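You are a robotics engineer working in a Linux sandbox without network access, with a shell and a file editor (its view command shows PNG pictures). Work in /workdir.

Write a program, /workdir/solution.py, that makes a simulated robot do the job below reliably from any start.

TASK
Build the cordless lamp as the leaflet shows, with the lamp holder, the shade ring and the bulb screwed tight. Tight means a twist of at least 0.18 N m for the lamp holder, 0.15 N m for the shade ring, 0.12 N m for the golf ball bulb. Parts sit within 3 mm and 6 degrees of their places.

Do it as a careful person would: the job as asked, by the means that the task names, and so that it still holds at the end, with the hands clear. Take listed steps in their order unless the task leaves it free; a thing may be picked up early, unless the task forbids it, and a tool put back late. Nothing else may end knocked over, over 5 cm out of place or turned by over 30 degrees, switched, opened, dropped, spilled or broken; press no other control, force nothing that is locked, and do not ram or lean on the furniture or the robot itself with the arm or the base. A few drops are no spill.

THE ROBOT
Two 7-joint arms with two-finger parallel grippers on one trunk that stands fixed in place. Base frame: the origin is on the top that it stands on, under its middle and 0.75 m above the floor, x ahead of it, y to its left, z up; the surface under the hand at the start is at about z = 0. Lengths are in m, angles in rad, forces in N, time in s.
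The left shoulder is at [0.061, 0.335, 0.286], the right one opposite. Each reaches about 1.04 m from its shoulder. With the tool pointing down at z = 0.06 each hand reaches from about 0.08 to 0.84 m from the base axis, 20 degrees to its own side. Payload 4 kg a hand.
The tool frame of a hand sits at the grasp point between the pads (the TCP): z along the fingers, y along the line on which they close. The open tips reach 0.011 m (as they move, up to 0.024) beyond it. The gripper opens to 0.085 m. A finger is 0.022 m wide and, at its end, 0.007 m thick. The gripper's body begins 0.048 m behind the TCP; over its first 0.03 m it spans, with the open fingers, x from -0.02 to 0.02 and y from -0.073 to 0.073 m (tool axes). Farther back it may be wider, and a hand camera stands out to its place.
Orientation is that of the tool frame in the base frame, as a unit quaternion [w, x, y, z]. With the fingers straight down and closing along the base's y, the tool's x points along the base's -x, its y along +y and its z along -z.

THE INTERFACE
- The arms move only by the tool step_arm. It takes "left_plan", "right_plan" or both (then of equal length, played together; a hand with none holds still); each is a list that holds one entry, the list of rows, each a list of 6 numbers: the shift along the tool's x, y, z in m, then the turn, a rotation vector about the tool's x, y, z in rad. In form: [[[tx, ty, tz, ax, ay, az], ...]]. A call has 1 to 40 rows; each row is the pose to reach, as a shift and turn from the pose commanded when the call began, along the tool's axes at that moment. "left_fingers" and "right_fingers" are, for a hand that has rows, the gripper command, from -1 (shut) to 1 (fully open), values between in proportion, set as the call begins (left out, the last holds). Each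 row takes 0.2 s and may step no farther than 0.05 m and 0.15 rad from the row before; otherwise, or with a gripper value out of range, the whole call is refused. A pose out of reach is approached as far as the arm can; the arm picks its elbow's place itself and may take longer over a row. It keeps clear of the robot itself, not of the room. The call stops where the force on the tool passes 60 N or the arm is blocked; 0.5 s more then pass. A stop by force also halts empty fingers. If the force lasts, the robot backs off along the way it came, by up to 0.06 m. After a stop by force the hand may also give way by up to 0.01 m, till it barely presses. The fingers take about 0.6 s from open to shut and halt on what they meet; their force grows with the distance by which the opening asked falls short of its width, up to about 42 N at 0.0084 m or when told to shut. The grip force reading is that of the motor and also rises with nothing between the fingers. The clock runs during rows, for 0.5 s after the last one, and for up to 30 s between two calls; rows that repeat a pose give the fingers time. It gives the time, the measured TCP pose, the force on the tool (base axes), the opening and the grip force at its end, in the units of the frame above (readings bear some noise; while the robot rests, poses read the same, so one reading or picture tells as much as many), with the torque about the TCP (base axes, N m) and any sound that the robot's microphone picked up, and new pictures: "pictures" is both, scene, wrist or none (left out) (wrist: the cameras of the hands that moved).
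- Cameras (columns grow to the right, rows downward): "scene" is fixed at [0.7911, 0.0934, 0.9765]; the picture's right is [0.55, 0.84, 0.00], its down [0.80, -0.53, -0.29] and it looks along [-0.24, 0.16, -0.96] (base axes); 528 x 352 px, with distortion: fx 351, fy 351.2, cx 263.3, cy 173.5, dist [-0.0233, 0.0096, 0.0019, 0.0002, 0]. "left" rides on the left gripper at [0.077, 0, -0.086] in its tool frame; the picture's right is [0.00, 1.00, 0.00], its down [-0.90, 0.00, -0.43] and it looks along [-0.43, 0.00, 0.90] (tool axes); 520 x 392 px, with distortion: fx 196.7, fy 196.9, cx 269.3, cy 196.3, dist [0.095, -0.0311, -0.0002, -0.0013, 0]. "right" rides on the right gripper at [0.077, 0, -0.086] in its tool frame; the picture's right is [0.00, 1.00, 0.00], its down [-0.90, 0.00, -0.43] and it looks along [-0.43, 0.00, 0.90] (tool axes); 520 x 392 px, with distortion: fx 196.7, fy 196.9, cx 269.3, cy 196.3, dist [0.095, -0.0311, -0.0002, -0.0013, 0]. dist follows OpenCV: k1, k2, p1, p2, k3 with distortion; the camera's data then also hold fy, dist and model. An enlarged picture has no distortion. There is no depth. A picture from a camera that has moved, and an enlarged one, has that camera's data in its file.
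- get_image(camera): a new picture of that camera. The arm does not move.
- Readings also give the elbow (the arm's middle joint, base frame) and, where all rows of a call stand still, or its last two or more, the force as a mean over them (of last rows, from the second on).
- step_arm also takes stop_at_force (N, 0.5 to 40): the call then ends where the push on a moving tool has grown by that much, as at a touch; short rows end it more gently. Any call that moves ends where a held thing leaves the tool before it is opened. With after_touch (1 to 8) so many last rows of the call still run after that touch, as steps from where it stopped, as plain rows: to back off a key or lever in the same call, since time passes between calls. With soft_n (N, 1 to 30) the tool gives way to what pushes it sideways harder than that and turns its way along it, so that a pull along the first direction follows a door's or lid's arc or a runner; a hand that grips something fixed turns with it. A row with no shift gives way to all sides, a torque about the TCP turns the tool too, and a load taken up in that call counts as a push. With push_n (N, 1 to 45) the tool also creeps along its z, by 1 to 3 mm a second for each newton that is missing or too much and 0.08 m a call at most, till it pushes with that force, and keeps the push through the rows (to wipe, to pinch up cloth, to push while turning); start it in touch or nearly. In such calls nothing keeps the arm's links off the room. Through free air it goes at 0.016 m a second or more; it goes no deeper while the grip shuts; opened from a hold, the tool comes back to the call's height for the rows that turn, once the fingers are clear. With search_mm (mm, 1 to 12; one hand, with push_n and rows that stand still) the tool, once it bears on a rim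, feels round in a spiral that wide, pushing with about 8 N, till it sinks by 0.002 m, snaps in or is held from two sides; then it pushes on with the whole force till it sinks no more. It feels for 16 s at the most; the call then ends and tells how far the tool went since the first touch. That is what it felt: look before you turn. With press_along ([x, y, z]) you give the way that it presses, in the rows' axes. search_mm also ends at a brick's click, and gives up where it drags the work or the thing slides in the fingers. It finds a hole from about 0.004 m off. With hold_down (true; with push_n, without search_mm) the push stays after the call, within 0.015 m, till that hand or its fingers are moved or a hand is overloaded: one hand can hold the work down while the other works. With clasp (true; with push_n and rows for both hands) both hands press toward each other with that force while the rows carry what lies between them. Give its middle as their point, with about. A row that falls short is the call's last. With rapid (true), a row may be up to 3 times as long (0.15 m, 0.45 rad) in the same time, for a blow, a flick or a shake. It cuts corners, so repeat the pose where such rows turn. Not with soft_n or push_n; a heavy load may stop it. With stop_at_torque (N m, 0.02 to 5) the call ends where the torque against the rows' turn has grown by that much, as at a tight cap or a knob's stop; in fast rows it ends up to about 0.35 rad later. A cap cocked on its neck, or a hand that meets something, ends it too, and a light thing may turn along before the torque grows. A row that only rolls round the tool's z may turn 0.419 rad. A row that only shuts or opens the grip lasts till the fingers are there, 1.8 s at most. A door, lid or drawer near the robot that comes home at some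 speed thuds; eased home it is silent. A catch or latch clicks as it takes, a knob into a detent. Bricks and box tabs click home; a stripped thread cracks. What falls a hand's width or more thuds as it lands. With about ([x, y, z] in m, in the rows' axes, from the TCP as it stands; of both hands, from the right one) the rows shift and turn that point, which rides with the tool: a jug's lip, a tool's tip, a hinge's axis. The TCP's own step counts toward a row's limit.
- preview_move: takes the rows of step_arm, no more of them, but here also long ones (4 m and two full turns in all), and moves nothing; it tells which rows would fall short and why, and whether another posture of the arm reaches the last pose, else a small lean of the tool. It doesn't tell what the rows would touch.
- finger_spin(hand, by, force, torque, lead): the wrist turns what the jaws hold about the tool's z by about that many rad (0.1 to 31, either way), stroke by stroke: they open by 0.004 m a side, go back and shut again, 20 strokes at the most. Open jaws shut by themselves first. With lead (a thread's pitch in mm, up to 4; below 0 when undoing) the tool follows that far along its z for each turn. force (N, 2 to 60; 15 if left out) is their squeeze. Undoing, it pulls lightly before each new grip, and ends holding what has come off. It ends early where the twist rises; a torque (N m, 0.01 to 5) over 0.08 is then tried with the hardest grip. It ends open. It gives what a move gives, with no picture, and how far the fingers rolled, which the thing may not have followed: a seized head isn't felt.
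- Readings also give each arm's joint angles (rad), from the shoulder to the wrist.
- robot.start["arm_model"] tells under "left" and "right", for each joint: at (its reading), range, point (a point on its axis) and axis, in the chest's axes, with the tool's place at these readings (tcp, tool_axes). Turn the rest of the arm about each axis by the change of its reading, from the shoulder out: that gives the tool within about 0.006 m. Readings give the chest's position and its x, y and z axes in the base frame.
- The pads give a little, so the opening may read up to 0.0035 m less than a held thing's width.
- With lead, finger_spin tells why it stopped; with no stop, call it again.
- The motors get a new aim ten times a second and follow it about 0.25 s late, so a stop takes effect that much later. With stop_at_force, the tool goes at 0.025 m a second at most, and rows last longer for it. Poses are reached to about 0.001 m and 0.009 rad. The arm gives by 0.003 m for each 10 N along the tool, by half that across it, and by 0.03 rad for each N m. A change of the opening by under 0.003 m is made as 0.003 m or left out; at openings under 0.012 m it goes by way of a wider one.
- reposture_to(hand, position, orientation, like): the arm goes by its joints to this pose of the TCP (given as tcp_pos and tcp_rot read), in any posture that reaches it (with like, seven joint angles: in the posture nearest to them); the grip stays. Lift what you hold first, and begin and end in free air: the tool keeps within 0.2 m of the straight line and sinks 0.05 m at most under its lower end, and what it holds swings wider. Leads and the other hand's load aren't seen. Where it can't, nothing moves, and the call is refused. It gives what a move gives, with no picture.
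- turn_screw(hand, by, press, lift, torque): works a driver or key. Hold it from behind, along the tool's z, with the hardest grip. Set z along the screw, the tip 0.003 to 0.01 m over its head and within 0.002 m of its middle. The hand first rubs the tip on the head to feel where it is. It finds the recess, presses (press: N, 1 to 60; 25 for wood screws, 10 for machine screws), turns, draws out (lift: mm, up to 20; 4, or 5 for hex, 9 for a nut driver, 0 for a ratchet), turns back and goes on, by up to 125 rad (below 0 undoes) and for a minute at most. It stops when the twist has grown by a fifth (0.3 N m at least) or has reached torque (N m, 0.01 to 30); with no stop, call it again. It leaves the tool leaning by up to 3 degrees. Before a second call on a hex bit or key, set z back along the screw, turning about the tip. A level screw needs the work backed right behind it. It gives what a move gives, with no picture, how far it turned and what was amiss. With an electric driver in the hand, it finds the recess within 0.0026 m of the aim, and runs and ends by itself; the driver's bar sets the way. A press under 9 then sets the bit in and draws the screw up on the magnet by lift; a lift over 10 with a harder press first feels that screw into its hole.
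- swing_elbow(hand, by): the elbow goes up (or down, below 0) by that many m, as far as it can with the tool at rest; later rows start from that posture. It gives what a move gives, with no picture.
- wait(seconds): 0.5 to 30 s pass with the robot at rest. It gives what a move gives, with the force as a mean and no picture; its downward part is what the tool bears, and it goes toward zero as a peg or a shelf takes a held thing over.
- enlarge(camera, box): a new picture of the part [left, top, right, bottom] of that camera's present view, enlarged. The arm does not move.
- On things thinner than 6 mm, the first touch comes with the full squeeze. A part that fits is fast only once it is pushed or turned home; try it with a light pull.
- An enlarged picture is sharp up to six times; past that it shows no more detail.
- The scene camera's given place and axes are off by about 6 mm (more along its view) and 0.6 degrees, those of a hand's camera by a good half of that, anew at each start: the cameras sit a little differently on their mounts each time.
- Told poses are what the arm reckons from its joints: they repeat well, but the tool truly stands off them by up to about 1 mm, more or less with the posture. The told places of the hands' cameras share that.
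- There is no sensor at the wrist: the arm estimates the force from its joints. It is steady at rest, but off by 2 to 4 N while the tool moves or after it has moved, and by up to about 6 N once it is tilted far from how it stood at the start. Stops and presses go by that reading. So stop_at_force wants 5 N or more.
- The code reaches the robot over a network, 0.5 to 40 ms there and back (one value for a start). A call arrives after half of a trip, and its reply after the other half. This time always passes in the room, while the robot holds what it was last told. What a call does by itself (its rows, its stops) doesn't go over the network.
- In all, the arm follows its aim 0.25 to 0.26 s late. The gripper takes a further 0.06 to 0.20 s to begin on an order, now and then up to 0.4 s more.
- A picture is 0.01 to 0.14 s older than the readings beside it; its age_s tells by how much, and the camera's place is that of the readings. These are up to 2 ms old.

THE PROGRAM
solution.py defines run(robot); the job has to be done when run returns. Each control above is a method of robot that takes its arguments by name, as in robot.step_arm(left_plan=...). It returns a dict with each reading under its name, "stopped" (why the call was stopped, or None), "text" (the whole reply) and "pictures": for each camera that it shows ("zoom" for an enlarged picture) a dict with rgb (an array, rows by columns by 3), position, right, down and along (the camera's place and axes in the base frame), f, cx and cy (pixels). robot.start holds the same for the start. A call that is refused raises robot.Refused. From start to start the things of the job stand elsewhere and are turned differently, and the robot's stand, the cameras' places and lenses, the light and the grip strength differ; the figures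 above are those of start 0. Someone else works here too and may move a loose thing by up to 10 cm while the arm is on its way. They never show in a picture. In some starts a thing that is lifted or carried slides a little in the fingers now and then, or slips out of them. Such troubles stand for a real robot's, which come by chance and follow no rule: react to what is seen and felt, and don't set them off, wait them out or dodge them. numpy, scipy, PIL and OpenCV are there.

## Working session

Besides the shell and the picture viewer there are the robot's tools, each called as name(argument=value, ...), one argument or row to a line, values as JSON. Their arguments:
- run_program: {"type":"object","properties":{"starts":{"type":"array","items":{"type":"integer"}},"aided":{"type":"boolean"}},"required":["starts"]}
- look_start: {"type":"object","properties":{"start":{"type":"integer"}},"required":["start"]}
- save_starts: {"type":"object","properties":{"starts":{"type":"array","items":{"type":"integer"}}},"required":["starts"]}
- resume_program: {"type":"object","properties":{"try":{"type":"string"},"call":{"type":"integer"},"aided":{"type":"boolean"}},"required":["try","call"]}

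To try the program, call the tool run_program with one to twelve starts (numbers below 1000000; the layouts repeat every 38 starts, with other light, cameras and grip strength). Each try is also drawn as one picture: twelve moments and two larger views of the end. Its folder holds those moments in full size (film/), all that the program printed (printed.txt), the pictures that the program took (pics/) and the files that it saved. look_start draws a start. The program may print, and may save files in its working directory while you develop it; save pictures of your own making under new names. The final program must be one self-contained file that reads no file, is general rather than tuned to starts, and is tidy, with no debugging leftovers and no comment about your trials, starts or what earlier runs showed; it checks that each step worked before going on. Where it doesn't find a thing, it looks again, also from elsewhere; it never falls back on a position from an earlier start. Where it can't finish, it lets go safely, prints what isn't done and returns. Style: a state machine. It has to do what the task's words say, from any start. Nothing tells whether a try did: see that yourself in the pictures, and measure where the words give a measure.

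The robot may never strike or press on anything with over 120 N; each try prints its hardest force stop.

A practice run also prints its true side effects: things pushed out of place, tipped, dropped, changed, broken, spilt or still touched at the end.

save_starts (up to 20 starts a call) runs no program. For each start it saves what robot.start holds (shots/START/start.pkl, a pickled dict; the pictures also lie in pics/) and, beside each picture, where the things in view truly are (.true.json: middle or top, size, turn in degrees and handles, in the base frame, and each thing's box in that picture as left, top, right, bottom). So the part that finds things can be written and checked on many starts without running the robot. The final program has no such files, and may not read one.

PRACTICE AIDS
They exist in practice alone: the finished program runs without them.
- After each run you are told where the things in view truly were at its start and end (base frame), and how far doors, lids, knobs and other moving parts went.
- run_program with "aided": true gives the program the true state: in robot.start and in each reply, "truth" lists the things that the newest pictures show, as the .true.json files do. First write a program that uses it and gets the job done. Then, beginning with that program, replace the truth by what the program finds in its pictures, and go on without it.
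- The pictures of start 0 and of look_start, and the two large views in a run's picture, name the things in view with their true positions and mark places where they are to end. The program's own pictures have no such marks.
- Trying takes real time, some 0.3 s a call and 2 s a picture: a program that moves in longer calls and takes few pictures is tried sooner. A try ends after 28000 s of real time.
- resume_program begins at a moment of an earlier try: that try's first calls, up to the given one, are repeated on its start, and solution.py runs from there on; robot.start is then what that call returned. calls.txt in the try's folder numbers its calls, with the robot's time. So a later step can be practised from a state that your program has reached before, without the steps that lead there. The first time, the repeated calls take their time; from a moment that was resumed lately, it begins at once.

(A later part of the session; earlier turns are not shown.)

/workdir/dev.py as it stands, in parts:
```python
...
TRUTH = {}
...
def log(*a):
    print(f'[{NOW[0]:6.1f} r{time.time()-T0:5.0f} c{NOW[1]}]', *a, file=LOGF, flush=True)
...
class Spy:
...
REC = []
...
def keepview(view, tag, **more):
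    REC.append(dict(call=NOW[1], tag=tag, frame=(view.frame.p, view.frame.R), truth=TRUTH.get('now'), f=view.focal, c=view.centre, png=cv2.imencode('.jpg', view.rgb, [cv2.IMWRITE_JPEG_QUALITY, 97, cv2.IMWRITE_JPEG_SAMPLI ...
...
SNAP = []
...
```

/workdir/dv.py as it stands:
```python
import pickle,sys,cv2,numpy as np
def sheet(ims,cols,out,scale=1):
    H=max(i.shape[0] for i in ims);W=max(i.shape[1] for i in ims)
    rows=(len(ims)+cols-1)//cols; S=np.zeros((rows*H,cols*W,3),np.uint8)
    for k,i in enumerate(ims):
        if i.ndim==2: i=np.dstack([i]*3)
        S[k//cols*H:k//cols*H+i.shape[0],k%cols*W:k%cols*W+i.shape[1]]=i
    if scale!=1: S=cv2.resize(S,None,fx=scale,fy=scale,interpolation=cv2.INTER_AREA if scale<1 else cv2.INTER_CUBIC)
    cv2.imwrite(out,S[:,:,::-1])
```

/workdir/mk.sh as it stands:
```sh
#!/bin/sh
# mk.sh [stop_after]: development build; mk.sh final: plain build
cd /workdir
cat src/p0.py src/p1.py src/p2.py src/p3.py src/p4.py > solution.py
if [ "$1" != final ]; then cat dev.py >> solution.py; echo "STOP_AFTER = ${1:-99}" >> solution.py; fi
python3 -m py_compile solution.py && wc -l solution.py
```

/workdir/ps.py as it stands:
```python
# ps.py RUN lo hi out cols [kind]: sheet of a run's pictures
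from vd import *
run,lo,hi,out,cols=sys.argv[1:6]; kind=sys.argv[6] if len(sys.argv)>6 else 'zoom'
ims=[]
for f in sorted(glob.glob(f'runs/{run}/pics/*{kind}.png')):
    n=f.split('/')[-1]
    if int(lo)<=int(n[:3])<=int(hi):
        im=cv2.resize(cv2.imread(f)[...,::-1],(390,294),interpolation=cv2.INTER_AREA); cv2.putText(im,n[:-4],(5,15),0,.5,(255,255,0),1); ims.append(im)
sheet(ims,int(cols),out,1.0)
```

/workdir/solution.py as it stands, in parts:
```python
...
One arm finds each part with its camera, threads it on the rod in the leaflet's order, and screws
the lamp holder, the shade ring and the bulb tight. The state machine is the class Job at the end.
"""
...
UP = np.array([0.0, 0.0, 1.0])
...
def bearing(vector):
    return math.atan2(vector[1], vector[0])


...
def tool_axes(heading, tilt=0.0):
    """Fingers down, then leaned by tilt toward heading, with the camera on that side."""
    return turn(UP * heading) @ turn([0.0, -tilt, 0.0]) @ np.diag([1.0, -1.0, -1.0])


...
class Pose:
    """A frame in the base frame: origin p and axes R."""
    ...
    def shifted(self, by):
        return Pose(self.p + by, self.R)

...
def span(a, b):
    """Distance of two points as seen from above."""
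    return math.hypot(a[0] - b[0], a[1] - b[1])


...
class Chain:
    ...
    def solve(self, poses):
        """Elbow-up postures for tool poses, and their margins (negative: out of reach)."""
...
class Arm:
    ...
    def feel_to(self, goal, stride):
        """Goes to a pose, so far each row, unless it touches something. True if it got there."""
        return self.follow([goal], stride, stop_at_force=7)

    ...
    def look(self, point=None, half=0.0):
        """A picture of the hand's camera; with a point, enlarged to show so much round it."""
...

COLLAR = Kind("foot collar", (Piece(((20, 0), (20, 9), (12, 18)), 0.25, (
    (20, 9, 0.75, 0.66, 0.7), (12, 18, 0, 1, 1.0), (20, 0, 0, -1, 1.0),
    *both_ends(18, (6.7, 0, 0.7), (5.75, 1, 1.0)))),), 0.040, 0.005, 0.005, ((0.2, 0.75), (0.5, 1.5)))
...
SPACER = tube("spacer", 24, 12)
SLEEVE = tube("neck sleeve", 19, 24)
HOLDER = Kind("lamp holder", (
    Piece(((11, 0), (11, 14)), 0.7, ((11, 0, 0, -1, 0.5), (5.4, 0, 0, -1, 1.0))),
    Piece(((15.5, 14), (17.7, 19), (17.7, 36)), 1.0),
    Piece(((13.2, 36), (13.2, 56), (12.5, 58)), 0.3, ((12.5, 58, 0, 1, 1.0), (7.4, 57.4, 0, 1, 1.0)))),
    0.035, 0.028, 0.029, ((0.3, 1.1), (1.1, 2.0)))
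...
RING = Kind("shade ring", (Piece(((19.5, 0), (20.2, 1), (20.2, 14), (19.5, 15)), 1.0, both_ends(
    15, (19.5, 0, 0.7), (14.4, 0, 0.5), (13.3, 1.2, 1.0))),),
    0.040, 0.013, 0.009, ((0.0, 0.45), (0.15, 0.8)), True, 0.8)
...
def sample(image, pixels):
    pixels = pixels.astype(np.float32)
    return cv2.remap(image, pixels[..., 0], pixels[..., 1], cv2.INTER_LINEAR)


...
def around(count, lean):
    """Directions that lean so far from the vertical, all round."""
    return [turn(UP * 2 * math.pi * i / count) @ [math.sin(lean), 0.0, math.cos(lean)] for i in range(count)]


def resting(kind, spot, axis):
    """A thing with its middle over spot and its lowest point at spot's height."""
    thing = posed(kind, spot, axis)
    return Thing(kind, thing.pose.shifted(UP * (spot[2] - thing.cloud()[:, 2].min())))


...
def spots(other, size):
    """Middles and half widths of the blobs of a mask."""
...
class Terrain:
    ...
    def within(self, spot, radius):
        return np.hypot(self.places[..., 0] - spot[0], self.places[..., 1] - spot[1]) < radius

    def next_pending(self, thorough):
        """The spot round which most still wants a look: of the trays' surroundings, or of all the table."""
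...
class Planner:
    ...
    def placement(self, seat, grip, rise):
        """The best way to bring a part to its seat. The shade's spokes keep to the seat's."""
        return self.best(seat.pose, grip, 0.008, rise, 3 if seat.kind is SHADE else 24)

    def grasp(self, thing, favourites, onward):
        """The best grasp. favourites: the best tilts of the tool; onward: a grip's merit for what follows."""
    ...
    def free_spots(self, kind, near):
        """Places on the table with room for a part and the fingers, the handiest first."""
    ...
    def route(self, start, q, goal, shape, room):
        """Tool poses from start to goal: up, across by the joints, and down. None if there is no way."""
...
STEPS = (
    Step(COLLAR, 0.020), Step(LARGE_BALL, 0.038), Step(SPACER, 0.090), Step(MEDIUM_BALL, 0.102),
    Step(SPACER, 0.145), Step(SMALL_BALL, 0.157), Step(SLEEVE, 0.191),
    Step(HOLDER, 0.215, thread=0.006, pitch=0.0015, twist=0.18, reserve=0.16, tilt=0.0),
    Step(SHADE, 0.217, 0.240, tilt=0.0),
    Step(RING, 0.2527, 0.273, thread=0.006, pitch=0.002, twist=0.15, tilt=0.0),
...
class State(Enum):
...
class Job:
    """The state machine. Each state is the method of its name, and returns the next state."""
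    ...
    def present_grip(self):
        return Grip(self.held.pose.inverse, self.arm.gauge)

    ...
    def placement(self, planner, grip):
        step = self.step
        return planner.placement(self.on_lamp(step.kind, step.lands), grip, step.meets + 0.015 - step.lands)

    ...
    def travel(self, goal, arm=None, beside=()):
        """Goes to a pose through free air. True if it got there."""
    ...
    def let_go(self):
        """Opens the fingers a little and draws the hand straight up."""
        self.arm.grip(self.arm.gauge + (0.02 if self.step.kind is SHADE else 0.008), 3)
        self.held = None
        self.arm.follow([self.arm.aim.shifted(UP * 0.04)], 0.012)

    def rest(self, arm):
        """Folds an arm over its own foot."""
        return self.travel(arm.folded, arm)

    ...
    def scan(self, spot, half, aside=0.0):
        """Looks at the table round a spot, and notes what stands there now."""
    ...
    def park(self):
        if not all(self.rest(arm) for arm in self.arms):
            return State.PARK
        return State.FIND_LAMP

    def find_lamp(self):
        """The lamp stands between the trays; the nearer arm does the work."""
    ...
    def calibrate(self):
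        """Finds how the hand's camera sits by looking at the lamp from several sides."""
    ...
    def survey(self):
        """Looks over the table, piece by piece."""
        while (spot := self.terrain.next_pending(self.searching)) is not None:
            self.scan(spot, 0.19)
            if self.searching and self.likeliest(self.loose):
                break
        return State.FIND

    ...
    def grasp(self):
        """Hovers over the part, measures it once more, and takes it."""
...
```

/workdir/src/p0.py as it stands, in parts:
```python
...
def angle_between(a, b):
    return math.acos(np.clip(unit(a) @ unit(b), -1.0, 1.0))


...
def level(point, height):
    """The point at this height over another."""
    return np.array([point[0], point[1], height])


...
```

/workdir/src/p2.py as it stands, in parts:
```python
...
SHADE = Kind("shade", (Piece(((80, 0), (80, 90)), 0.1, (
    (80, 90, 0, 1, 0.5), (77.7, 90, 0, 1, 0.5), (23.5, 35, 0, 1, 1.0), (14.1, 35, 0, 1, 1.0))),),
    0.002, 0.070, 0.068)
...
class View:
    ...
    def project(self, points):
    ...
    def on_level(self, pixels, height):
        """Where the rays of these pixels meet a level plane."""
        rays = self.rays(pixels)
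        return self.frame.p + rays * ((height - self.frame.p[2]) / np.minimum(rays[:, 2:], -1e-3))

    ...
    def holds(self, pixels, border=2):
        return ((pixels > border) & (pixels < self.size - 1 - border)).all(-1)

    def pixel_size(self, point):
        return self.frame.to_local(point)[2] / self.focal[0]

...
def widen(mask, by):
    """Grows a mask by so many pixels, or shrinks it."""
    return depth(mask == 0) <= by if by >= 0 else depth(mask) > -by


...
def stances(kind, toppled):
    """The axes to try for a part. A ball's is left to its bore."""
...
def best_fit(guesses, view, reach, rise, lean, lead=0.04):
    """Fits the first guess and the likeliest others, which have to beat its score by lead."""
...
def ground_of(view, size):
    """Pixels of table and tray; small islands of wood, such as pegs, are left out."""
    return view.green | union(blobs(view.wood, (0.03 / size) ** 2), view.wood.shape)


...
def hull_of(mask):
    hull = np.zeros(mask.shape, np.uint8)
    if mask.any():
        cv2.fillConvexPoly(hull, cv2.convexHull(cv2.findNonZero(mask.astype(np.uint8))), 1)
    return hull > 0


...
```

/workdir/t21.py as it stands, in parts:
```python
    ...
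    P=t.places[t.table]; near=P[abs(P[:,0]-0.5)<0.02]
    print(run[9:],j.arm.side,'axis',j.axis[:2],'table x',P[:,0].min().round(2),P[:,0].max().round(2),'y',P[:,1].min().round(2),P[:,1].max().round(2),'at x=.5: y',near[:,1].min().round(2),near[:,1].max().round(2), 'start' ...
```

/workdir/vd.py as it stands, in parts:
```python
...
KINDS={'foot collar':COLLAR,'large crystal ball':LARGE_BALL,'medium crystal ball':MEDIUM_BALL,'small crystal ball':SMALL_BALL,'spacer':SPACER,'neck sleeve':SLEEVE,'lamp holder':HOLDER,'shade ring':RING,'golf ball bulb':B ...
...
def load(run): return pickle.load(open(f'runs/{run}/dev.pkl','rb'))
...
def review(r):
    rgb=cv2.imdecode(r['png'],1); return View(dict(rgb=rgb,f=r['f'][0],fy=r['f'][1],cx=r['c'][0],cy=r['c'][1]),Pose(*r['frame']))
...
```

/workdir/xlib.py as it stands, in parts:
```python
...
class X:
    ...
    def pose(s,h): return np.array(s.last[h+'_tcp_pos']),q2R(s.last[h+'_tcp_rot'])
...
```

View /workdir/v/a.png

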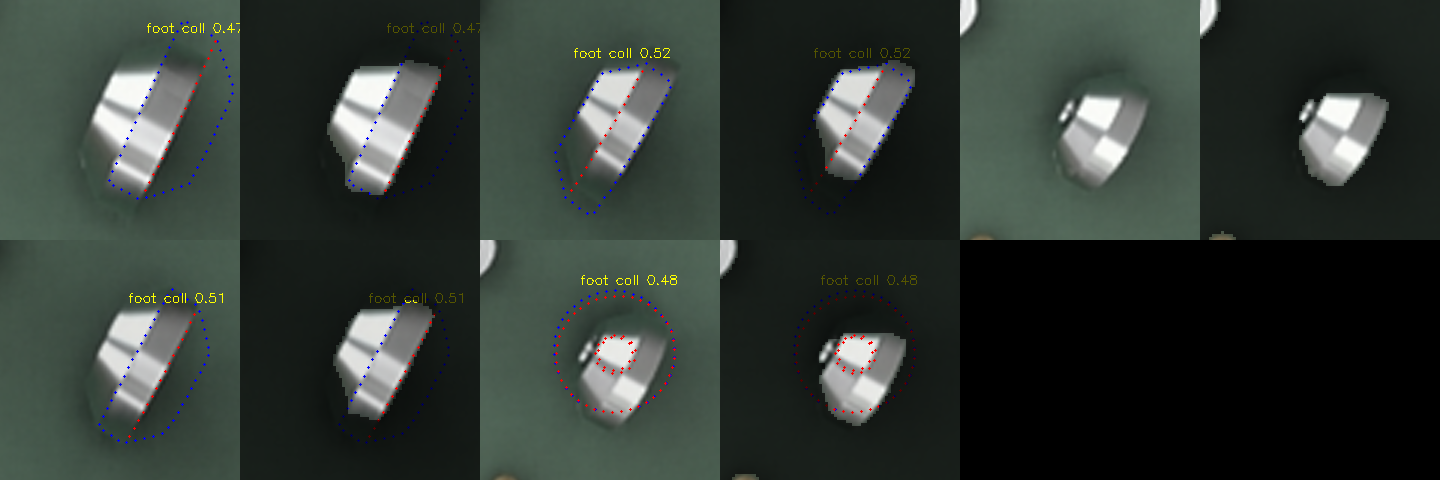

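```bash
cd /workdir
for r in runs/02[1-6]_*; do [ -f $r/log.txt ] && grep -B4 'STATE recover' $r/log.txt | grep -E 'STATE recover' | sed "s|^|${r#runs/} |" | cut -c1-90; done; ls runs/02[1-6]_*/log.txt | wc -l
cat > xt.py <<'E'

# ======== experiment: lay parts over, then photograph them
import random
def run(robot):
    global LOGF
    LOGF = open('log.txt', 'w')
    job = Job(Spy(robot)); rng = random.Random(int(abs(robot.start['left_tcp_pos'][0]) * 1e6 + robot.start['pictures']['scene']['rgb'].sum()))
    try:
        job.park(); job.find_lamp(); job.calibrate(); job.survey(); arm = job.arm
        todo = [t for k in (COLLAR, SPACER, SLEEVE, HOLDER, RING) for t in job.loose if t.kind is k and t.score > .6]
        for t in todo:
            job.done = [s.kind for s in STEPS].index(t.kind); job.target = t
            job.plan_grasp = lambda thing, to_fit=True: job.planner(thing).grasp(thing, [math.radians(50)], lambda g: 0.0)
            if job.grasp() is not State.ALIGN: continue
            planner = job.planner(); spots = planner.free_spots(t.kind, arm.pose.p); spots = [s for s in spots if span(s, t.middle) < .25]; rng.shuffle(spots)
            lean = rng.choice([90, 90, 125] if t.kind is COLLAR else [90]); fall = .035 if lean > 90 else rng.choice([0, 0, .03])
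            for spot, axis in product(spots[:25], rng.sample(around(12, math.radians(lean)), 12)):
                thing = resting(t.kind, spot + UP * fall, axis); plan = planner.placement(thing, job.present_grip(), planner.HOVER)
                if plan and job.travel(plan.pose.shifted(UP * 0.02)):
                    arm.feel_to(plan.pose, 0.003); job.loose.append(thing); break
            job.let_go(); log('TOPPLED', t.kind.name, lean, fall)
        job.done = 0; job.toppled = True; job.robot.wait(seconds=3)
        job.terrain.pending = job.terrain.within(job.axis, 0.55); seen = {}
        while (spot := job.terrain.next_pending(False)) is not None:
            job.scan(spot, .19)
            for x in TRUTH['now']:
                if x['name'] in ('foot collar', 'spacer', 'neck sleeve', 'lamp holder', 'shade ring') and x['tilt'] > 8 and all(span(x['centre'], y['centre']) > .015 for y in seen.values()): seen[len(seen)] = x
        for x in seen.values():
            p = np.array(x['centre']); out = bearing(p - arm.chain.shoulder); print(x['name'][-6:], x['tilt'], end='; ')
            for head, slant in ((0, 0), (0, .55), (1.6, .55), (1.6, -.55), (0, -.55), (-1.6, .55)):
                axes = tool_axes(out + head, slant + .14); goal = Pose(p - tool_axes(out + head, slant)[:, 2] * .24 - axes @ arm.mount.p, axes)
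                if arm.chain.solve([goal])[1][0] > .2 and job.travel(goal):
                    keepview(arm.look(p, .05), 'close', thing=x, pose=(head, slant))
        job.rest(arm)
    except Exception: log(traceback.format_exc()); print(traceback.format_exc()[-600:])
    pickle.dump(dict(rec=REC, snap=SNAP, start={k: v for k, v in robot.start.items() if k != 'pictures'}), open('dev.pkl', 'wb'))
E
./mk.sh; cat xt.py >> solution.py; python3 -m py_compile solution.py
```

```text
021_start1 [ 174.6 r  372 c81] STATE recover large ball 1
021_start12 [ 723.5 r 1501 c372] STATE recover shade 8
022_start17 [ 131.7 r  269 c63] STATE recover foot collar 0
022_start18 [ 137.3 r  270 c63] STATE recover foot collar 0
023_start26 [ 657.6 r 1444 c347] STATE recover shade 8
026_start45 [ 136.4 r  356 c61] STATE recover foot collar 0
50
1909 solution.py
```

run_program(
  starts=[115,94,5,7,12,21],
  aided=true,
)

```text
start 115: the program ran to its end; ended at 414 s after 143 calls; force stops 0; side effects: none; picture: runs/030_start115/film.png
truly, at the start (base frame, m): lamp base middle [0.437, 0.277, 0.114], turned -133.0 degrees; foot collar middle [0.611, 0.257, 0.014], turned 136.0 degrees; large crystal ball middle [0.534, 0.067, 0.031], turned 136.0 degrees; spacer middle [0.642, 0.165, 0.011], turned -8.0 degrees; medium crystal ball middle [0.584, -0.006, 0.027], turned -148.0 degrees; spacer middle [0.476, 0.123, 0.011], turned 136.0 degrees; small crystal ball middle [0.514, 0.164, 0.022], turned 69.0 degrees; neck sleeve middle [0.697, 0.181, 0.017], turned 86.0 degrees; drum shade middle [0.237, 0.43, 0.05], turned 136.0 degrees; lamp holder middle [0.402, 0.487, 0.034], turned 136.0 degrees; shade ring middle [0.357, 0.536, 0.013], turned -53.0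 degrees; golf ball bulb middle [0.276, 0.555, 0.023], turned -139.0 degrees; cordless lamp leaflet middle [0.209, 0.076, 0.133], turned 132.0 degrees; lamp stem tray middle [0.596, 0.133, 0.008], turned 136.0 degrees; lamp shade tray middle [0.275, 0.47, 0.012], turned 136.0 degrees
truly, at the end (base frame, m): lamp base middle [0.437, 0.277, 0.114], turned -133.0 degrees; foot collar middle [0.611, 0.256, 0.014], turned 134.0 degrees; large crystal ball middle [0.534, 0.067, 0.031], turned 136.0 degrees; spacer middle [0.642, 0.165, 0.011], turned -5.0 degrees; medium crystal ball middle [0.584, -0.006, 0.027], turned -148.0 degrees; spacer middle [0.476, 0.123, 0.011], turned 140.0 degrees; small crystal ball middle [0.514, 0.164, 0.022], turned 69.0 degrees; neck sleeve middle [0.696, 0.174, 0.017], turned 92.0 degrees; drum shade middle [0.237, 0.43, 0.05], turned 136.0 degrees; lamp holder middle [0.403, 0.487, 0.034], turned 138.0 degrees; shade ring middle [0.357, 0.536, 0.013], turned -53.0 degrees; golf ball bulb middle [0.275, 0.557, 0.023], turned -144.0 degrees

start 94: the program ran to its end; ended at 583 s after 197 calls; force stops 0; side effects: none; picture: runs/030_start94/film.png
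truly, at the start (base frame, m): lamp base middle [0.493, -0.358, 0.114], turned 38.0 degrees; foot collar middle [0.452, -0.563, 0.014], turned 44.0 degrees; large crystal ball middle [0.266, -0.478, 0.031], turned 44.0 degrees; spacer middle [0.327, -0.635, 0.011], turned -175.0 degrees; medium crystal ball middle [0.225, -0.565, 0.027], turned 127.0 degrees; spacer middle [0.324, -0.423, 0.011], turned 44.0 degrees; small crystal ball middle [0.372, -0.501, 0.022], turned 44.0 degrees; neck sleeve middle [0.264, -0.679, 0.012], turned -119.0 degrees; drum shade middle [0.641, -0.197, 0.05], turned 44.0 degrees; lamp holder middle [0.691, -0.364, 0.034], turned 44.0 degrees; shade ring middle [0.768, -0.3, 0.013], turned 139.0 degrees; golf ball bulb middle [0.839, -0.255, 0.022], turned -49.0 degrees; cordless lamp leaflet middle [0.359, -0.096, 0.133], turned 34.0 degrees; lamp stem tray middle [0.329, -0.543, 0.008], turned 44.0 degrees
truly, at the end (base frame, m): lamp base middle [0.493, -0.358, 0.114], turned 38.0 degrees; foot collar middle [0.631, -0.47, 0.02], turned 179.0 degrees; large crystal ball middle [0.266, -0.478, 0.031], turned 44.0 degrees; spacer middle [0.327, -0.636, 0.011], turned -166.0 degrees; medium crystal ball middle [0.225, -0.565, 0.027], turned 127.0 degrees; spacer middle [0.325, -0.423, 0.011], turned 43.0 degrees; small crystal ball middle [0.372, -0.501, 0.022], turned 44.0 degrees; neck sleeve middle [0.334, -0.615, 0.014], turned 57.0 degrees; drum shade middle [0.641, -0.197, 0.05], turned 44.0 degrees; lamp holder middle [0.557, -0.538, 0.019], turned 110.0 degrees; shade ring middle [0.75, -0.31, 0.025], turned -30.0 degrees; golf ball bulb middle [0.839, -0.255, 0.022], turned -49.0 degrees
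collar 90; sleeve 90; holder 103; e ring 90;

start 5: the program ran to its end; ended at 611 s after 209 calls; force stops 0; side effects: twin neck on the floor; picture: runs/030_start5/film.png
truly, at the start (base frame, m): lamp base middle [0.393, 0.227, 0.114], turned -162.0 degrees; foot collar middle [0.609, 0.246, 0.014], turned 137.0 degrees; large crystal ball middle [0.534, 0.056, 0.031], turned 137.0 degrees; spacer middle [0.723, 0.14, 0.011], turned 137.0 degrees; medium crystal ball middle [0.674, 0.102, 0.027], turned -95.0 degrees; spacer middle [0.476, 0.11, 0.011], turned 137.0 degrees; small crystal ball middle [0.585, 0.163, 0.022], turned 4.0 degrees; neck sleeve middle [0.8, 0.129, 0.012], turned 171.0 degrees; drum shade middle [0.239, 0.444, 0.05], turned 38.0 degrees; lamp holder middle [0.403, 0.472, 0.034], turned 136.0 degrees; shade ring middle [0.34, 0.541, 0.013], turned -157.0 degrees; golf ball bulb middle [0.288, 0.583, 0.032], turned 136.0 degrees; cordless lamp leaflet middle [0.221, 0.084, 0.133], turned 135.0 degrees; lamp shade tray middle [0.276, 0.455, 0.012], turned 136.0 degrees; lamp stem tray middle [0.596, 0.121, 0.008], turned 137.0 degrees
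truly, at the end (base frame, m): lamp base middle [0.393, 0.227, 0.114], turned -162.0 degrees; foot collar middle [0.487, 0.324, 0.009], turned -46.0 degrees; large crystal ball middle [0.534, 0.056, 0.031], turned 137.0 degrees; spacer middle [0.723, 0.14, 0.011], turned 135.0 degrees; medium crystal ball middle [0.674, 0.102, 0.027], turned -95.0 degrees; spacer middle [0.443, -0.039, 0.006], turned -7.0 degrees; small crystal ball middle [0.585, 0.163, 0.022], turned 4.0 degrees; drum shade middle [0.239, 0.444, 0.05], turned 38.0 degrees; lamp holder middle [0.51, 0.409, 0.018], turned -120.0 degrees; shade ring middle [0.35, 0.531, 0.025], turned 60.0 degrees; golf ball bulb middle [0.288, 0.583, 0.032], turned 136.0 degrees
collar 180; spacer 180; sleeve 180; holder 90; e ring 90;

start 7: the program ran to its end; ended at 596 s after 207 calls; force stops 0; side effects: none; picture: runs/030_start7/film.png
truly, at the start (base frame, m): lamp base middle [0.384, -0.321, 0.114], turned 60.0 degrees; foot collar middle [0.373, -0.509, 0.014], turned 52.0 degrees; large crystal ball middle [0.162, -0.43, 0.031], turned 175.0 degrees; spacer middle [0.278, -0.607, 0.011], turned -27.0 degrees; medium crystal ball middle [0.102, -0.505, 0.027], turned 65.0 degrees; spacer middle [0.227, -0.387, 0.011], turned 52.0 degrees; small crystal ball middle [0.26, -0.466, 0.022], turned -131.0 degrees; neck sleeve middle [0.284, -0.699, 0.012], turned -134.0 degrees; drum shade middle [0.549, -0.095, 0.05], turned 50.0 degrees; lamp holder middle [0.582, -0.279, 0.034], turned 52.0 degrees; shade ring middle [0.632, -0.216, 0.013], turned 52.0 degrees; golf ball bulb middle [0.689, -0.122, 0.023], turned -136.0 degrees; lamp stem tray middle [0.248, -0.506, 0.008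], turned 52.0 degrees; lamp shade tray middle [0.553, -0.155, 0.012], turned 52.0 degrees; teal shorts middle [0.606, 0.151, 0.036], its own corners (two of the hem, then the upper outer ends) [[0.543, 0.141, 0.006], [0.639, 0.083, 0.006], [0.636, 0.054, 0.03], [0.513, 0.111, 0.01]], the middle of its top edge [0.664, 0.088, 0.05], 19% lying open; cordless lamp leaflet middle [0.214, -0.084, 0.133], turned 50.0 degrees
truly, at the end (base frame, m): lamp base middle [0.384, -0.321, 0.114], turned 60.0 degrees; foot collar middle [0.428, -0.425, 0.02], turned 120.0 degrees; large crystal ball middle [0.162, -0.43, 0.031], turned 175.0 degrees; spacer middle [0.253, -0.551, 0.011], turned 76.0 degrees; medium crystal ball middle [0.102, -0.505, 0.027], turned 65.0 degrees; spacer middle [0.227, -0.387, 0.011], turned 58.0 degrees; small crystal ball middle [0.26, -0.466, 0.022], turned -131.0 degrees; neck sleeve middle [0.307, -0.712, 0.01], turned -120.0 degrees; drum shade middle [0.549, -0.095, 0.05], turned 50.0 degrees; lamp holder middle [0.509, -0.389, 0.018], turned -60.0 degrees; shade ring middle [0.585, -0.225, 0.025], turned -30.0 degrees; golf ball bulb middle [0.684, -0.127, 0.023], turned -136.0 degrees
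collar 90; sleeve 90; holder 90; e ring 90;

start 12: the program ran to its end; ended at 544 s after 187 calls; force stops 0; side effects: none; picture: runs/030_start12/film.png
truly, at the start (base frame, m): lamp base middle [0.335, -0.301, 0.114], turned -116.0 degrees; foot collar middle [0.356, -0.532, 0.014], turned 46.0 degrees; large crystal ball middle [0.1, -0.478, 0.031], turned 156.0 degrees; spacer middle [0.249, -0.644, 0.011], turned 46.0 degrees; medium crystal ball middle [0.207, -0.562, 0.027], turned -132.0 degrees; spacer middle [0.222, -0.397, 0.011], turned 46.0 degrees; small crystal ball middle [0.473, -0.406, 0.017], turned -150.0 degrees; neck sleeve middle [0.285, -0.616, 0.017], turned 58.0 degrees; drum shade middle [0.529, -0.159, 0.05], turned 50.0 degrees; lamp holder middle [0.596, -0.32, 0.034], turned 50.0 degrees; shade ring middle [0.628, -0.259, 0.013], turned -163.0 degrees; golf ball bulb middle [0.715, -0.172, 0.022], turned -133.0 degrees; teal shorts middle [0.651, 0.102, 0.036], its own corners (two of the hem, then the upper outer ends) [[0.589, 0.098, 0.006], [0.678, 0.031, 0.006], [0.673, 0.003, 0.03], [0.555, 0.071, 0.01]], the middle of its top edge [0.703, 0.034, 0.05], 19% lying open; lamp shade tray middle [0.571, -0.195, 0.012], turned 50.0 degrees; cordless lamp leaflet middle [0.24, -0.075, 0.133], turned 38.0 degrees; lamp stem tray middle [0.232, -0.517, 0.008], turned 46.0 degrees
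truly, at the end (base frame, m): lamp base middle [0.335, -0.301, 0.114], turned -116.0 degrees; foot collar middle [0.429, -0.469, 0.02], turned 150.0 degrees; large crystal ball middle [0.179, -0.49, 0.033], turned 111.0 degrees; spacer middle [0.245, -0.413, 0.011], turned 40.0 degrees; medium crystal ball middle [0.207, -0.562, 0.027], turned -132.0 degrees; spacer middle [0.223, -0.396, 0.011], turned 44.0 degrees; small crystal ball middle [0.473, -0.406, 0.017], turned -150.0 degrees; neck sleeve middle [0.376, -0.385, 0.01], turned -179.0 degrees; drum shade middle [0.529, -0.159, 0.05], turned 50.0 degrees; lamp holder middle [0.596, -0.321, 0.034], turned 47.0 degrees; shade ring middle [0.628, -0.259, 0.013], turned -163.0 degrees; golf ball bulb middle [0.715, -0.172, 0.022], turned -132.0 degrees
collar 90; spacer 180; sleeve 90;

start 21: the program ran to its end; ended at 506 s after 173 calls; force stops 1, the hardest at 90 N; side effects: none; picture: runs/030_start21/film.png
truly, at the start (base frame, m): lamp base middle [0.514, -0.324, 0.114], turned 13.0 degrees; foot collar middle [0.574, -0.562, 0.014], turned 50.0 degrees; large crystal ball middle [0.335, -0.519, 0.031], turned 159.0 degrees; spacer middle [0.493, -0.647, 0.011], turned 60.0 degrees; medium crystal ball middle [0.458, -0.572, 0.027], turned -165.0 degrees; spacer middle [0.431, -0.437, 0.011], turned 50.0 degrees; small crystal ball middle [0.519, -0.511, 0.022], turned -7.0 degrees; neck sleeve middle [0.495, -0.708, 0.017], turned 48.0 degrees; drum shade middle [0.693, -0.154, 0.05], turned 55.0 degrees; lamp holder middle [0.774, -0.309, 0.034], turned 55.0 degrees; shade ring middle [0.854, -0.244, 0.013], turned -5.0 degrees; golf ball bulb middle [0.898, -0.175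, 0.023], turned -153.0 degrees; lamp stem tray middle [0.449, -0.556, 0.008], turned 50.0 degrees; cordless lamp leaflet middle [0.357, -0.143, 0.133], turned 63.0 degrees
truly, at the end (base frame, m): lamp base middle [0.514, -0.324, 0.114], turned 12.0 degrees; foot collar middle [0.574, -0.561, 0.014], turned 49.0 degrees; large crystal ball middle [0.335, -0.519, 0.031], turned 159.0 degrees; spacer middle [0.427, -0.472, 0.017], turned -179.0 degrees; medium crystal ball middle [0.458, -0.572, 0.027], turned -165.0 degrees; spacer middle [0.43, -0.437, 0.011], turned 48.0 degrees; small crystal ball middle [0.519, -0.511, 0.022], turned -7.0 degrees; neck sleeve middle [0.496, -0.707, 0.017], turned 58.0 degrees; drum shade middle [0.693, -0.154, 0.05], turned 55.0 degrees; lamp holder middle [0.585, -0.43, 0.017], turned 0.0 degrees; shade ring middle [0.853, -0.244, 0.013], turned -3.0 degrees; golf ball bulb middle [0.898, -0.175, 0.023], turned -153.0 degrees
spacer 90; holder 90;
```

```bash
cd /workdir && ./mk.sh final; grep -n -B7 -A2 -iE 'force|blocked' runs/030_start21/log.txt | grep -B7 -A2 -iE 'passed|blocked|60' | grep -vE 'saw|t_force.: 7\}' | cut -c1-220 | grep -B6 -A2 -iE 'blocked|pass|limit|exceed' | head -30; cat > t49.py <<'E'
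from vd import *
ims=[]
for run in sorted(glob.glob('runs/030_*')):
    D=load(run[5:])
    for r in D['rec']:
        if r['tag']=='close' and r['thing']['name'] in sys.argv[1:]:
            im=review(r).rgb[:,64:456].copy(); im=cv2.resize(im,(260,260),interpolation=cv2.INTER_AREA); cv2.putText(im,run[14:]+' '+str(r['pose']),(3,12),0,.4,(255,255,0),1); ims.append(im)
sheet(ims,7,'v/a.png',1.0); print(len(ims))
E
python3 t49.py 'foot collar' spacer
```

```text
1808 solution.py
--
--
201-[ 452.9 r 1065 c154]      step_ 14 {} p [ 367.5 -450.   162. ] F [ 0.9  0.1 -0.1] Mz 0.01 w 84.8 0.1 q [-0.2  0.2  0.2  2.2 -0.1  0.6  0.1] 
202-[ 458.7 r 1074 c156]      step_ 26 {} p [ 385.7 -595.   106.6] F [-0.1  0.4 -0.5] Mz -0.05 w 84.8 0.1 q [-1.2  0.8 -0.2  1.6 -0.4  1.2  2.5] 
203-[ 463.5 r 1081 c158]      step_ 21 {} p [ 434.5 -451.7  174.4] F [ 1.6 -1.4  1.5] Mz -0.2 w 84.8 0.0 q [-0.   0.4 -0.   1.9  0.5  1.   1. ] 
204-[ 468.4 r 1090 c160]      step_ 22 {} p [ 446.2 -479.2  172.6] F [-0.6 -0.8  0.1] Mz -0.02 w 84.8 0.2 q [-0.2  0.7  0.2  1.4 -0.1  1.5  0.1] 
205:[ 474.2 r 1099 c162]      step_ 27 {} p [ 481.  -350.7  190.1] F [ 2.  -0.2  4.4] Mz -0.34 w 84.8 0.2 q [ 0.8  0.8  0.8  1.6  0.1  1.2 -2. ] stopped in row 27 (right hand): the force on the tool passed its limit at 9
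206-[ 474.2 r 1099 c162]   TRAVEL FAILED [ 475.6 -351.5  106.8]
207-[ 480.2 r 1108 c163]      step_ 27 {} p [ 521.2 -420.   160.9] F [1.1 0.3 0.9] Mz -0.09 w 84.8 0.0 q [-0.   0.5  0.3  1.8 -0.1  0.8  0.1] 
27
```

View /workdir/v/a.png

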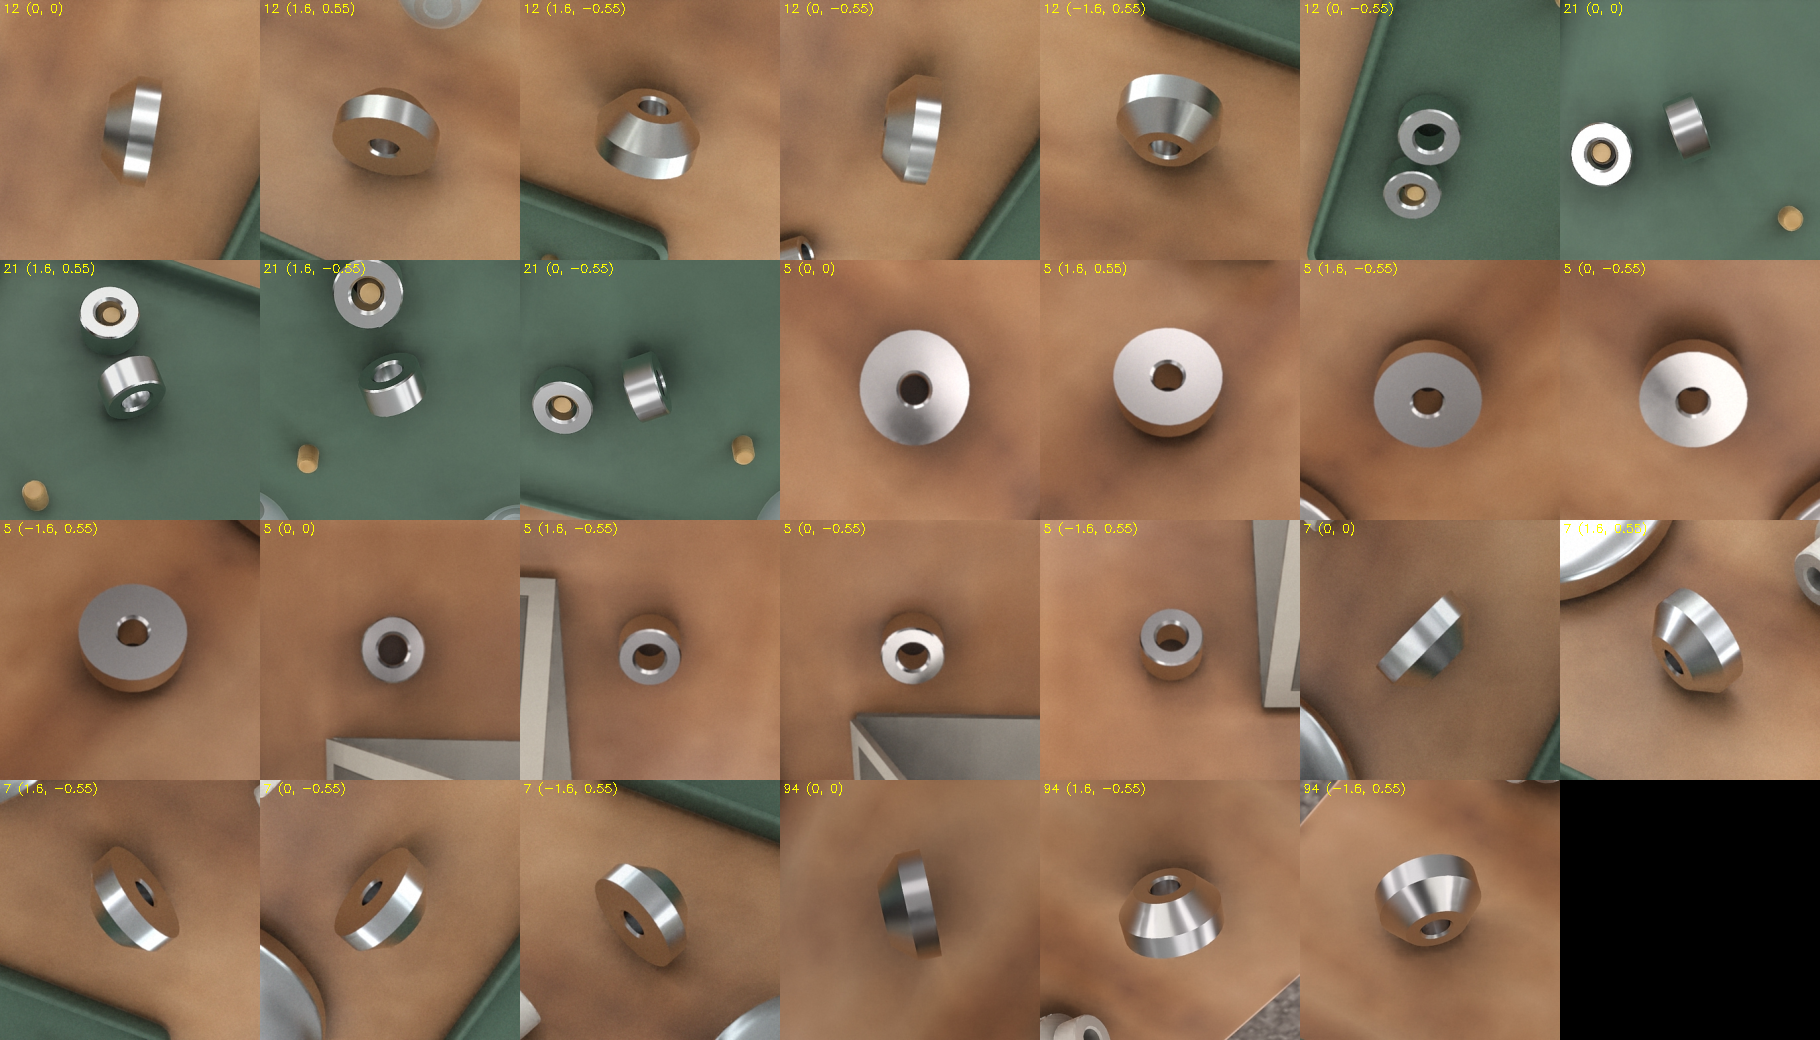

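```bash
cd /workdir && cat > t50.py <<'E'
from vd import *
from collections import defaultdict
for run in sorted(glob.glob('runs/030_*')):
    D=load(run[5:]); G=defaultdict(list)
    for r in D['rec']:
        if r['tag']=='close': G[r['thing']['name'],tuple(r['thing']['centre'])].append(r)
    for (name,c),rs in G.items():
        kind=KINDS[name]; c=np.array(c); x=rs[0]['thing']
        if c[2]<0: continue
        far=[]
        for r in D['rec']:
            if r['tag']=='scan' and any(t['name']==name and span(t['centre'],c)<.005 and t['tilt']>8 for t in r['truth']) and (v:=review(r)).holds(v.project(c),20):
                size=v.pixel_size(v.on_level(v.size/2,.02)[0]); g=ground_of(v,size)
                sp=[round(float(h)*1000) for p,h in spots(widen(hull_of(widen(g,-0.012/size)),0.04/size)&~g,size) if np.hypot(*(p-v.project(c)))*size<.025]
                far.append(str(sp)+' '.join('%s %.2f'%(t.kind.name[-6:],t.score) for t in map(thing,r['found']) if span(t.middle,c)<.02))
        near=[]
        for r in rs:
            f=best_fit([resting(kind,level(c,0.003)+[.004,-.003,0],a) for a in stances(kind,True)],review(r),.014,.002,.03)
            near.append('%.2f/%.0f/%.0f'%(f.score,span(f.middle,c)*1000,math.degrees(angle_between(f.axis,UP))))
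        print(run[14:],name[-6:],x['tilt'],'FAR',' | '.join(far),' NEAR',*near)
E
python3 t50.py
```

```text
12 collar 90 FAR [10]collar 0.66 | [8]sleeve 0.52  NEAR 0.70/1/91 0.75/1/90 0.73/1/90 0.61/1/91 0.75/1/91
12 spacer 180 FAR [11]spacer 0.91  NEAR 0.82/2/1
12 sleeve 90 FAR [8]sleeve 0.66 | [7]sleeve 0.53 | [6]spacer 0.68  NEAR 0.68/1/89 0.63/1/90 0.60/1/88 0.65/1/90
21 spacer 90 FAR [7]spacer 0.61 | [7]sleeve 0.50  NEAR 0.68/1/91 0.74/1/90 0.75/0/89 0.70/2/88
21 holder 90 FAR [16]holder 0.77 | [21]holder 0.73 | [17]holder 0.67 | [19]holder 0.75  NEAR 0.72/1/90 0.74/1/91 0.76/1/91 0.76/1/91
5 collar 180 FAR [17]l ball 0.91 | [21] | [18]l ball 0.85 | [21]bulb 0.84  NEAR 0.92/1/177 0.93/2/180 0.87/1/180 0.93/1/180 0.86/1/180
5 spacer 180 FAR [11]spacer 0.86 | [11]spacer 0.96  NEAR 0.84/1/0 0.87/1/1 0.81/1/0 0.85/1/1
5 holder 90 FAR [18]holder 0.75 | [18, 13]holder 0.54  NEAR 0.71/1/89 0.71/0/91 0.69/1/91 0.70/0/91 0.64/1/95
5 e ring 90 FAR [8, 8]e ring 0.77 | [9]e ring 0.85  NEAR 0.65/0/90 0.69/0/90 0.73/1/90 0.65/1/90 0.71/1/90
7 collar 90 FAR [6]spacer 0.58 | [13]collar 0.63 | [11]sleeve 0.52  NEAR 0.69/5/90 0.70/1/90 0.73/1/90 0.73/1/90 0.72/1/90
7 sleeve 90 FAR [8]spacer 0.65  NEAR 0.49/4/91 0.68/1/82 0.73/1/90 0.75/1/86
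7 holder 90 FAR [17]  NEAR 0.67/1/89 0.59/2/90 0.60/1/95 0.71/1/91 0.63/1/93
7 e ring 90 FAR [8]e ring 0.75 | [10]e ring 0.84  NEAR 0.70/1/90 0.62/0/90 0.63/1/90 0.62/0/90
94 collar 90 FAR [11]collar 0.59  NEAR 0.69/1/91 0.82/0/90 0.81/1/91
94 sleeve 90 FAR [12, 10] | [10, 9]  NEAR 0.64/3/88 0.59/1/91 0.87/1/89 0.75/1/90 0.83/0/89
94 holder 103 FAR [18, 13]holder 0.57  NEAR 0.60/1/97 0.49/5/93 0.41/4/92 0.40/5/92
94 e ring 90 FAR [8]e ring 0.86 | [8]e ring 0.90  NEAR 0.86/1/90 0.75/1/90
```

```bash
cd /workdir && cat > t51.py <<'E'
from vd import *
from multiprocessing import Pool
cv2.setNumThreads(1)
K=list(dict.fromkeys(s.kind for s in STEPS if s.kind is not SHADE))
def job(a):
    run,r=a; c=np.array(r['thing']['centre']); v=review(r); t0=time.process_time()
    sc=[best_fit([resting(k,level(c,0.003)+[.004,-.003,0],a) for a in stances(k,True)],v,.014,.002,.03).score for k in K]
    return run,r['thing']['name'],r['thing']['tilt'],r['pose'][1],sc,time.process_time()-t0
A=[(run[14:],r) for run in sorted(glob.glob('runs/030_*')) for r in load(run[5:])['rec'] if r['tag']=='close' and r['thing']['centre'][2]>0]
R=Pool(2).map(job,A); print([k.name for k in K],np.mean([r[-1] for r in R]))
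last=None
for run,n,tilt,sl,sc,_ in sorted(R,key=lambda r:r[1]):
    i=K.index(KINDS[n]); o=max((s,k.name[-6:]) for s,k in zip(sc,K) if k is not K[i])
    if (run,n)!=last: print('\n',run,n[-6:],tilt,end=': '); last=run,n
    print('%s%.2f>%.2f %s'%('top ' if sl==0 else '',sc[i],*o),end=' | ')
E
OMP_NUM_THREADS=1 python3 t51.py
```

```text
['foot collar', 'large ball', 'spacer', 'medium ball', 'small ball', 'neck sleeve', 'lamp holder', 'shade ring', 'bulb'] 3.2230393699275366

 12 collar 90: top 0.70>0.50 spacer | 0.75>0.37 sleeve | 0.73>0.45 spacer | 0.61>0.47 e ring | 0.75>0.47 spacer | 
 5 collar 180: top 0.92>0.97 bulb | 0.93>0.54 bulb | 0.87>0.58 l ball | 0.93>0.49 bulb | 0.86>0.56 l ball | 
 7 collar 90: top 0.69>0.49 spacer | 0.70>0.41 spacer | 0.73>0.41 sleeve | 0.73>0.41 sleeve | 0.72>0.39 sleeve | 
 94 collar 90: top 0.69>0.45 sleeve | 0.82>0.59 sleeve | 0.81>0.60 sleeve | 
 21 holder 90: top 0.72>0.62 sleeve | 0.74>0.58 sleeve | 0.76>0.58 sleeve | 0.76>0.65 sleeve | 
 5 holder 90: top 0.71>0.90 spacer | 0.71>0.61 spacer | 0.69>0.49 sleeve | 0.70>0.60 spacer | 0.64>0.52 sleeve | 
 7 holder 90: top 0.67>0.54 sleeve | 0.59>0.44 spacer | 0.60>0.63 spacer | 0.71>0.58 spacer | 0.63>0.67 spacer | 
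 94 holder 103: top 0.60>0.53 sleeve | 0.49>0.51 sleeve | 0.41>0.70 collar | 0.40>0.69 collar | 
 12 sleeve 90: 0.68>0.65 spacer | 0.63>0.55 spacer | 0.60>0.62 spacer | 0.65>0.57 spacer | 
 7 sleeve 90: top 0.49>0.67 spacer | 0.68>0.50 spacer | 0.73>0.52 spacer | 0.75>0.47 spacer | 
 94 sleeve 90: top 0.64>0.90 spacer | 0.59>0.67 spacer | 0.87>0.61 collar | 0.75>0.61 spacer | 0.83>0.64 spacer | 
 5 e ring 90: top 0.65>0.44 collar | 0.69>0.44 sleeve | 0.73>0.44 sleeve | 0.65>0.48 sleeve | 0.71>0.47 sleeve | 
 7 e ring 90: top 0.70>0.52 collar | 0.62>0.42 sleeve | 0.63>0.50 sleeve | 0.62>0.50 sleeve | 
 94 e ring 90: top 0.86>0.54 collar | 0.75>0.55 spacer | 
 12 spacer 180: 0.82>0.56 collar | 
 21 spacer 90: top 0.68>0.43 sleeve | 0.74>0.48 collar | 0.75>0.48 collar | 0.70>0.39 sleeve | 
 5 spacer 180: top 0.84>0.41 collar | 0.87>0.58 collar | 0.81>0.59 collar | 0.85>0.56 collar | 
```

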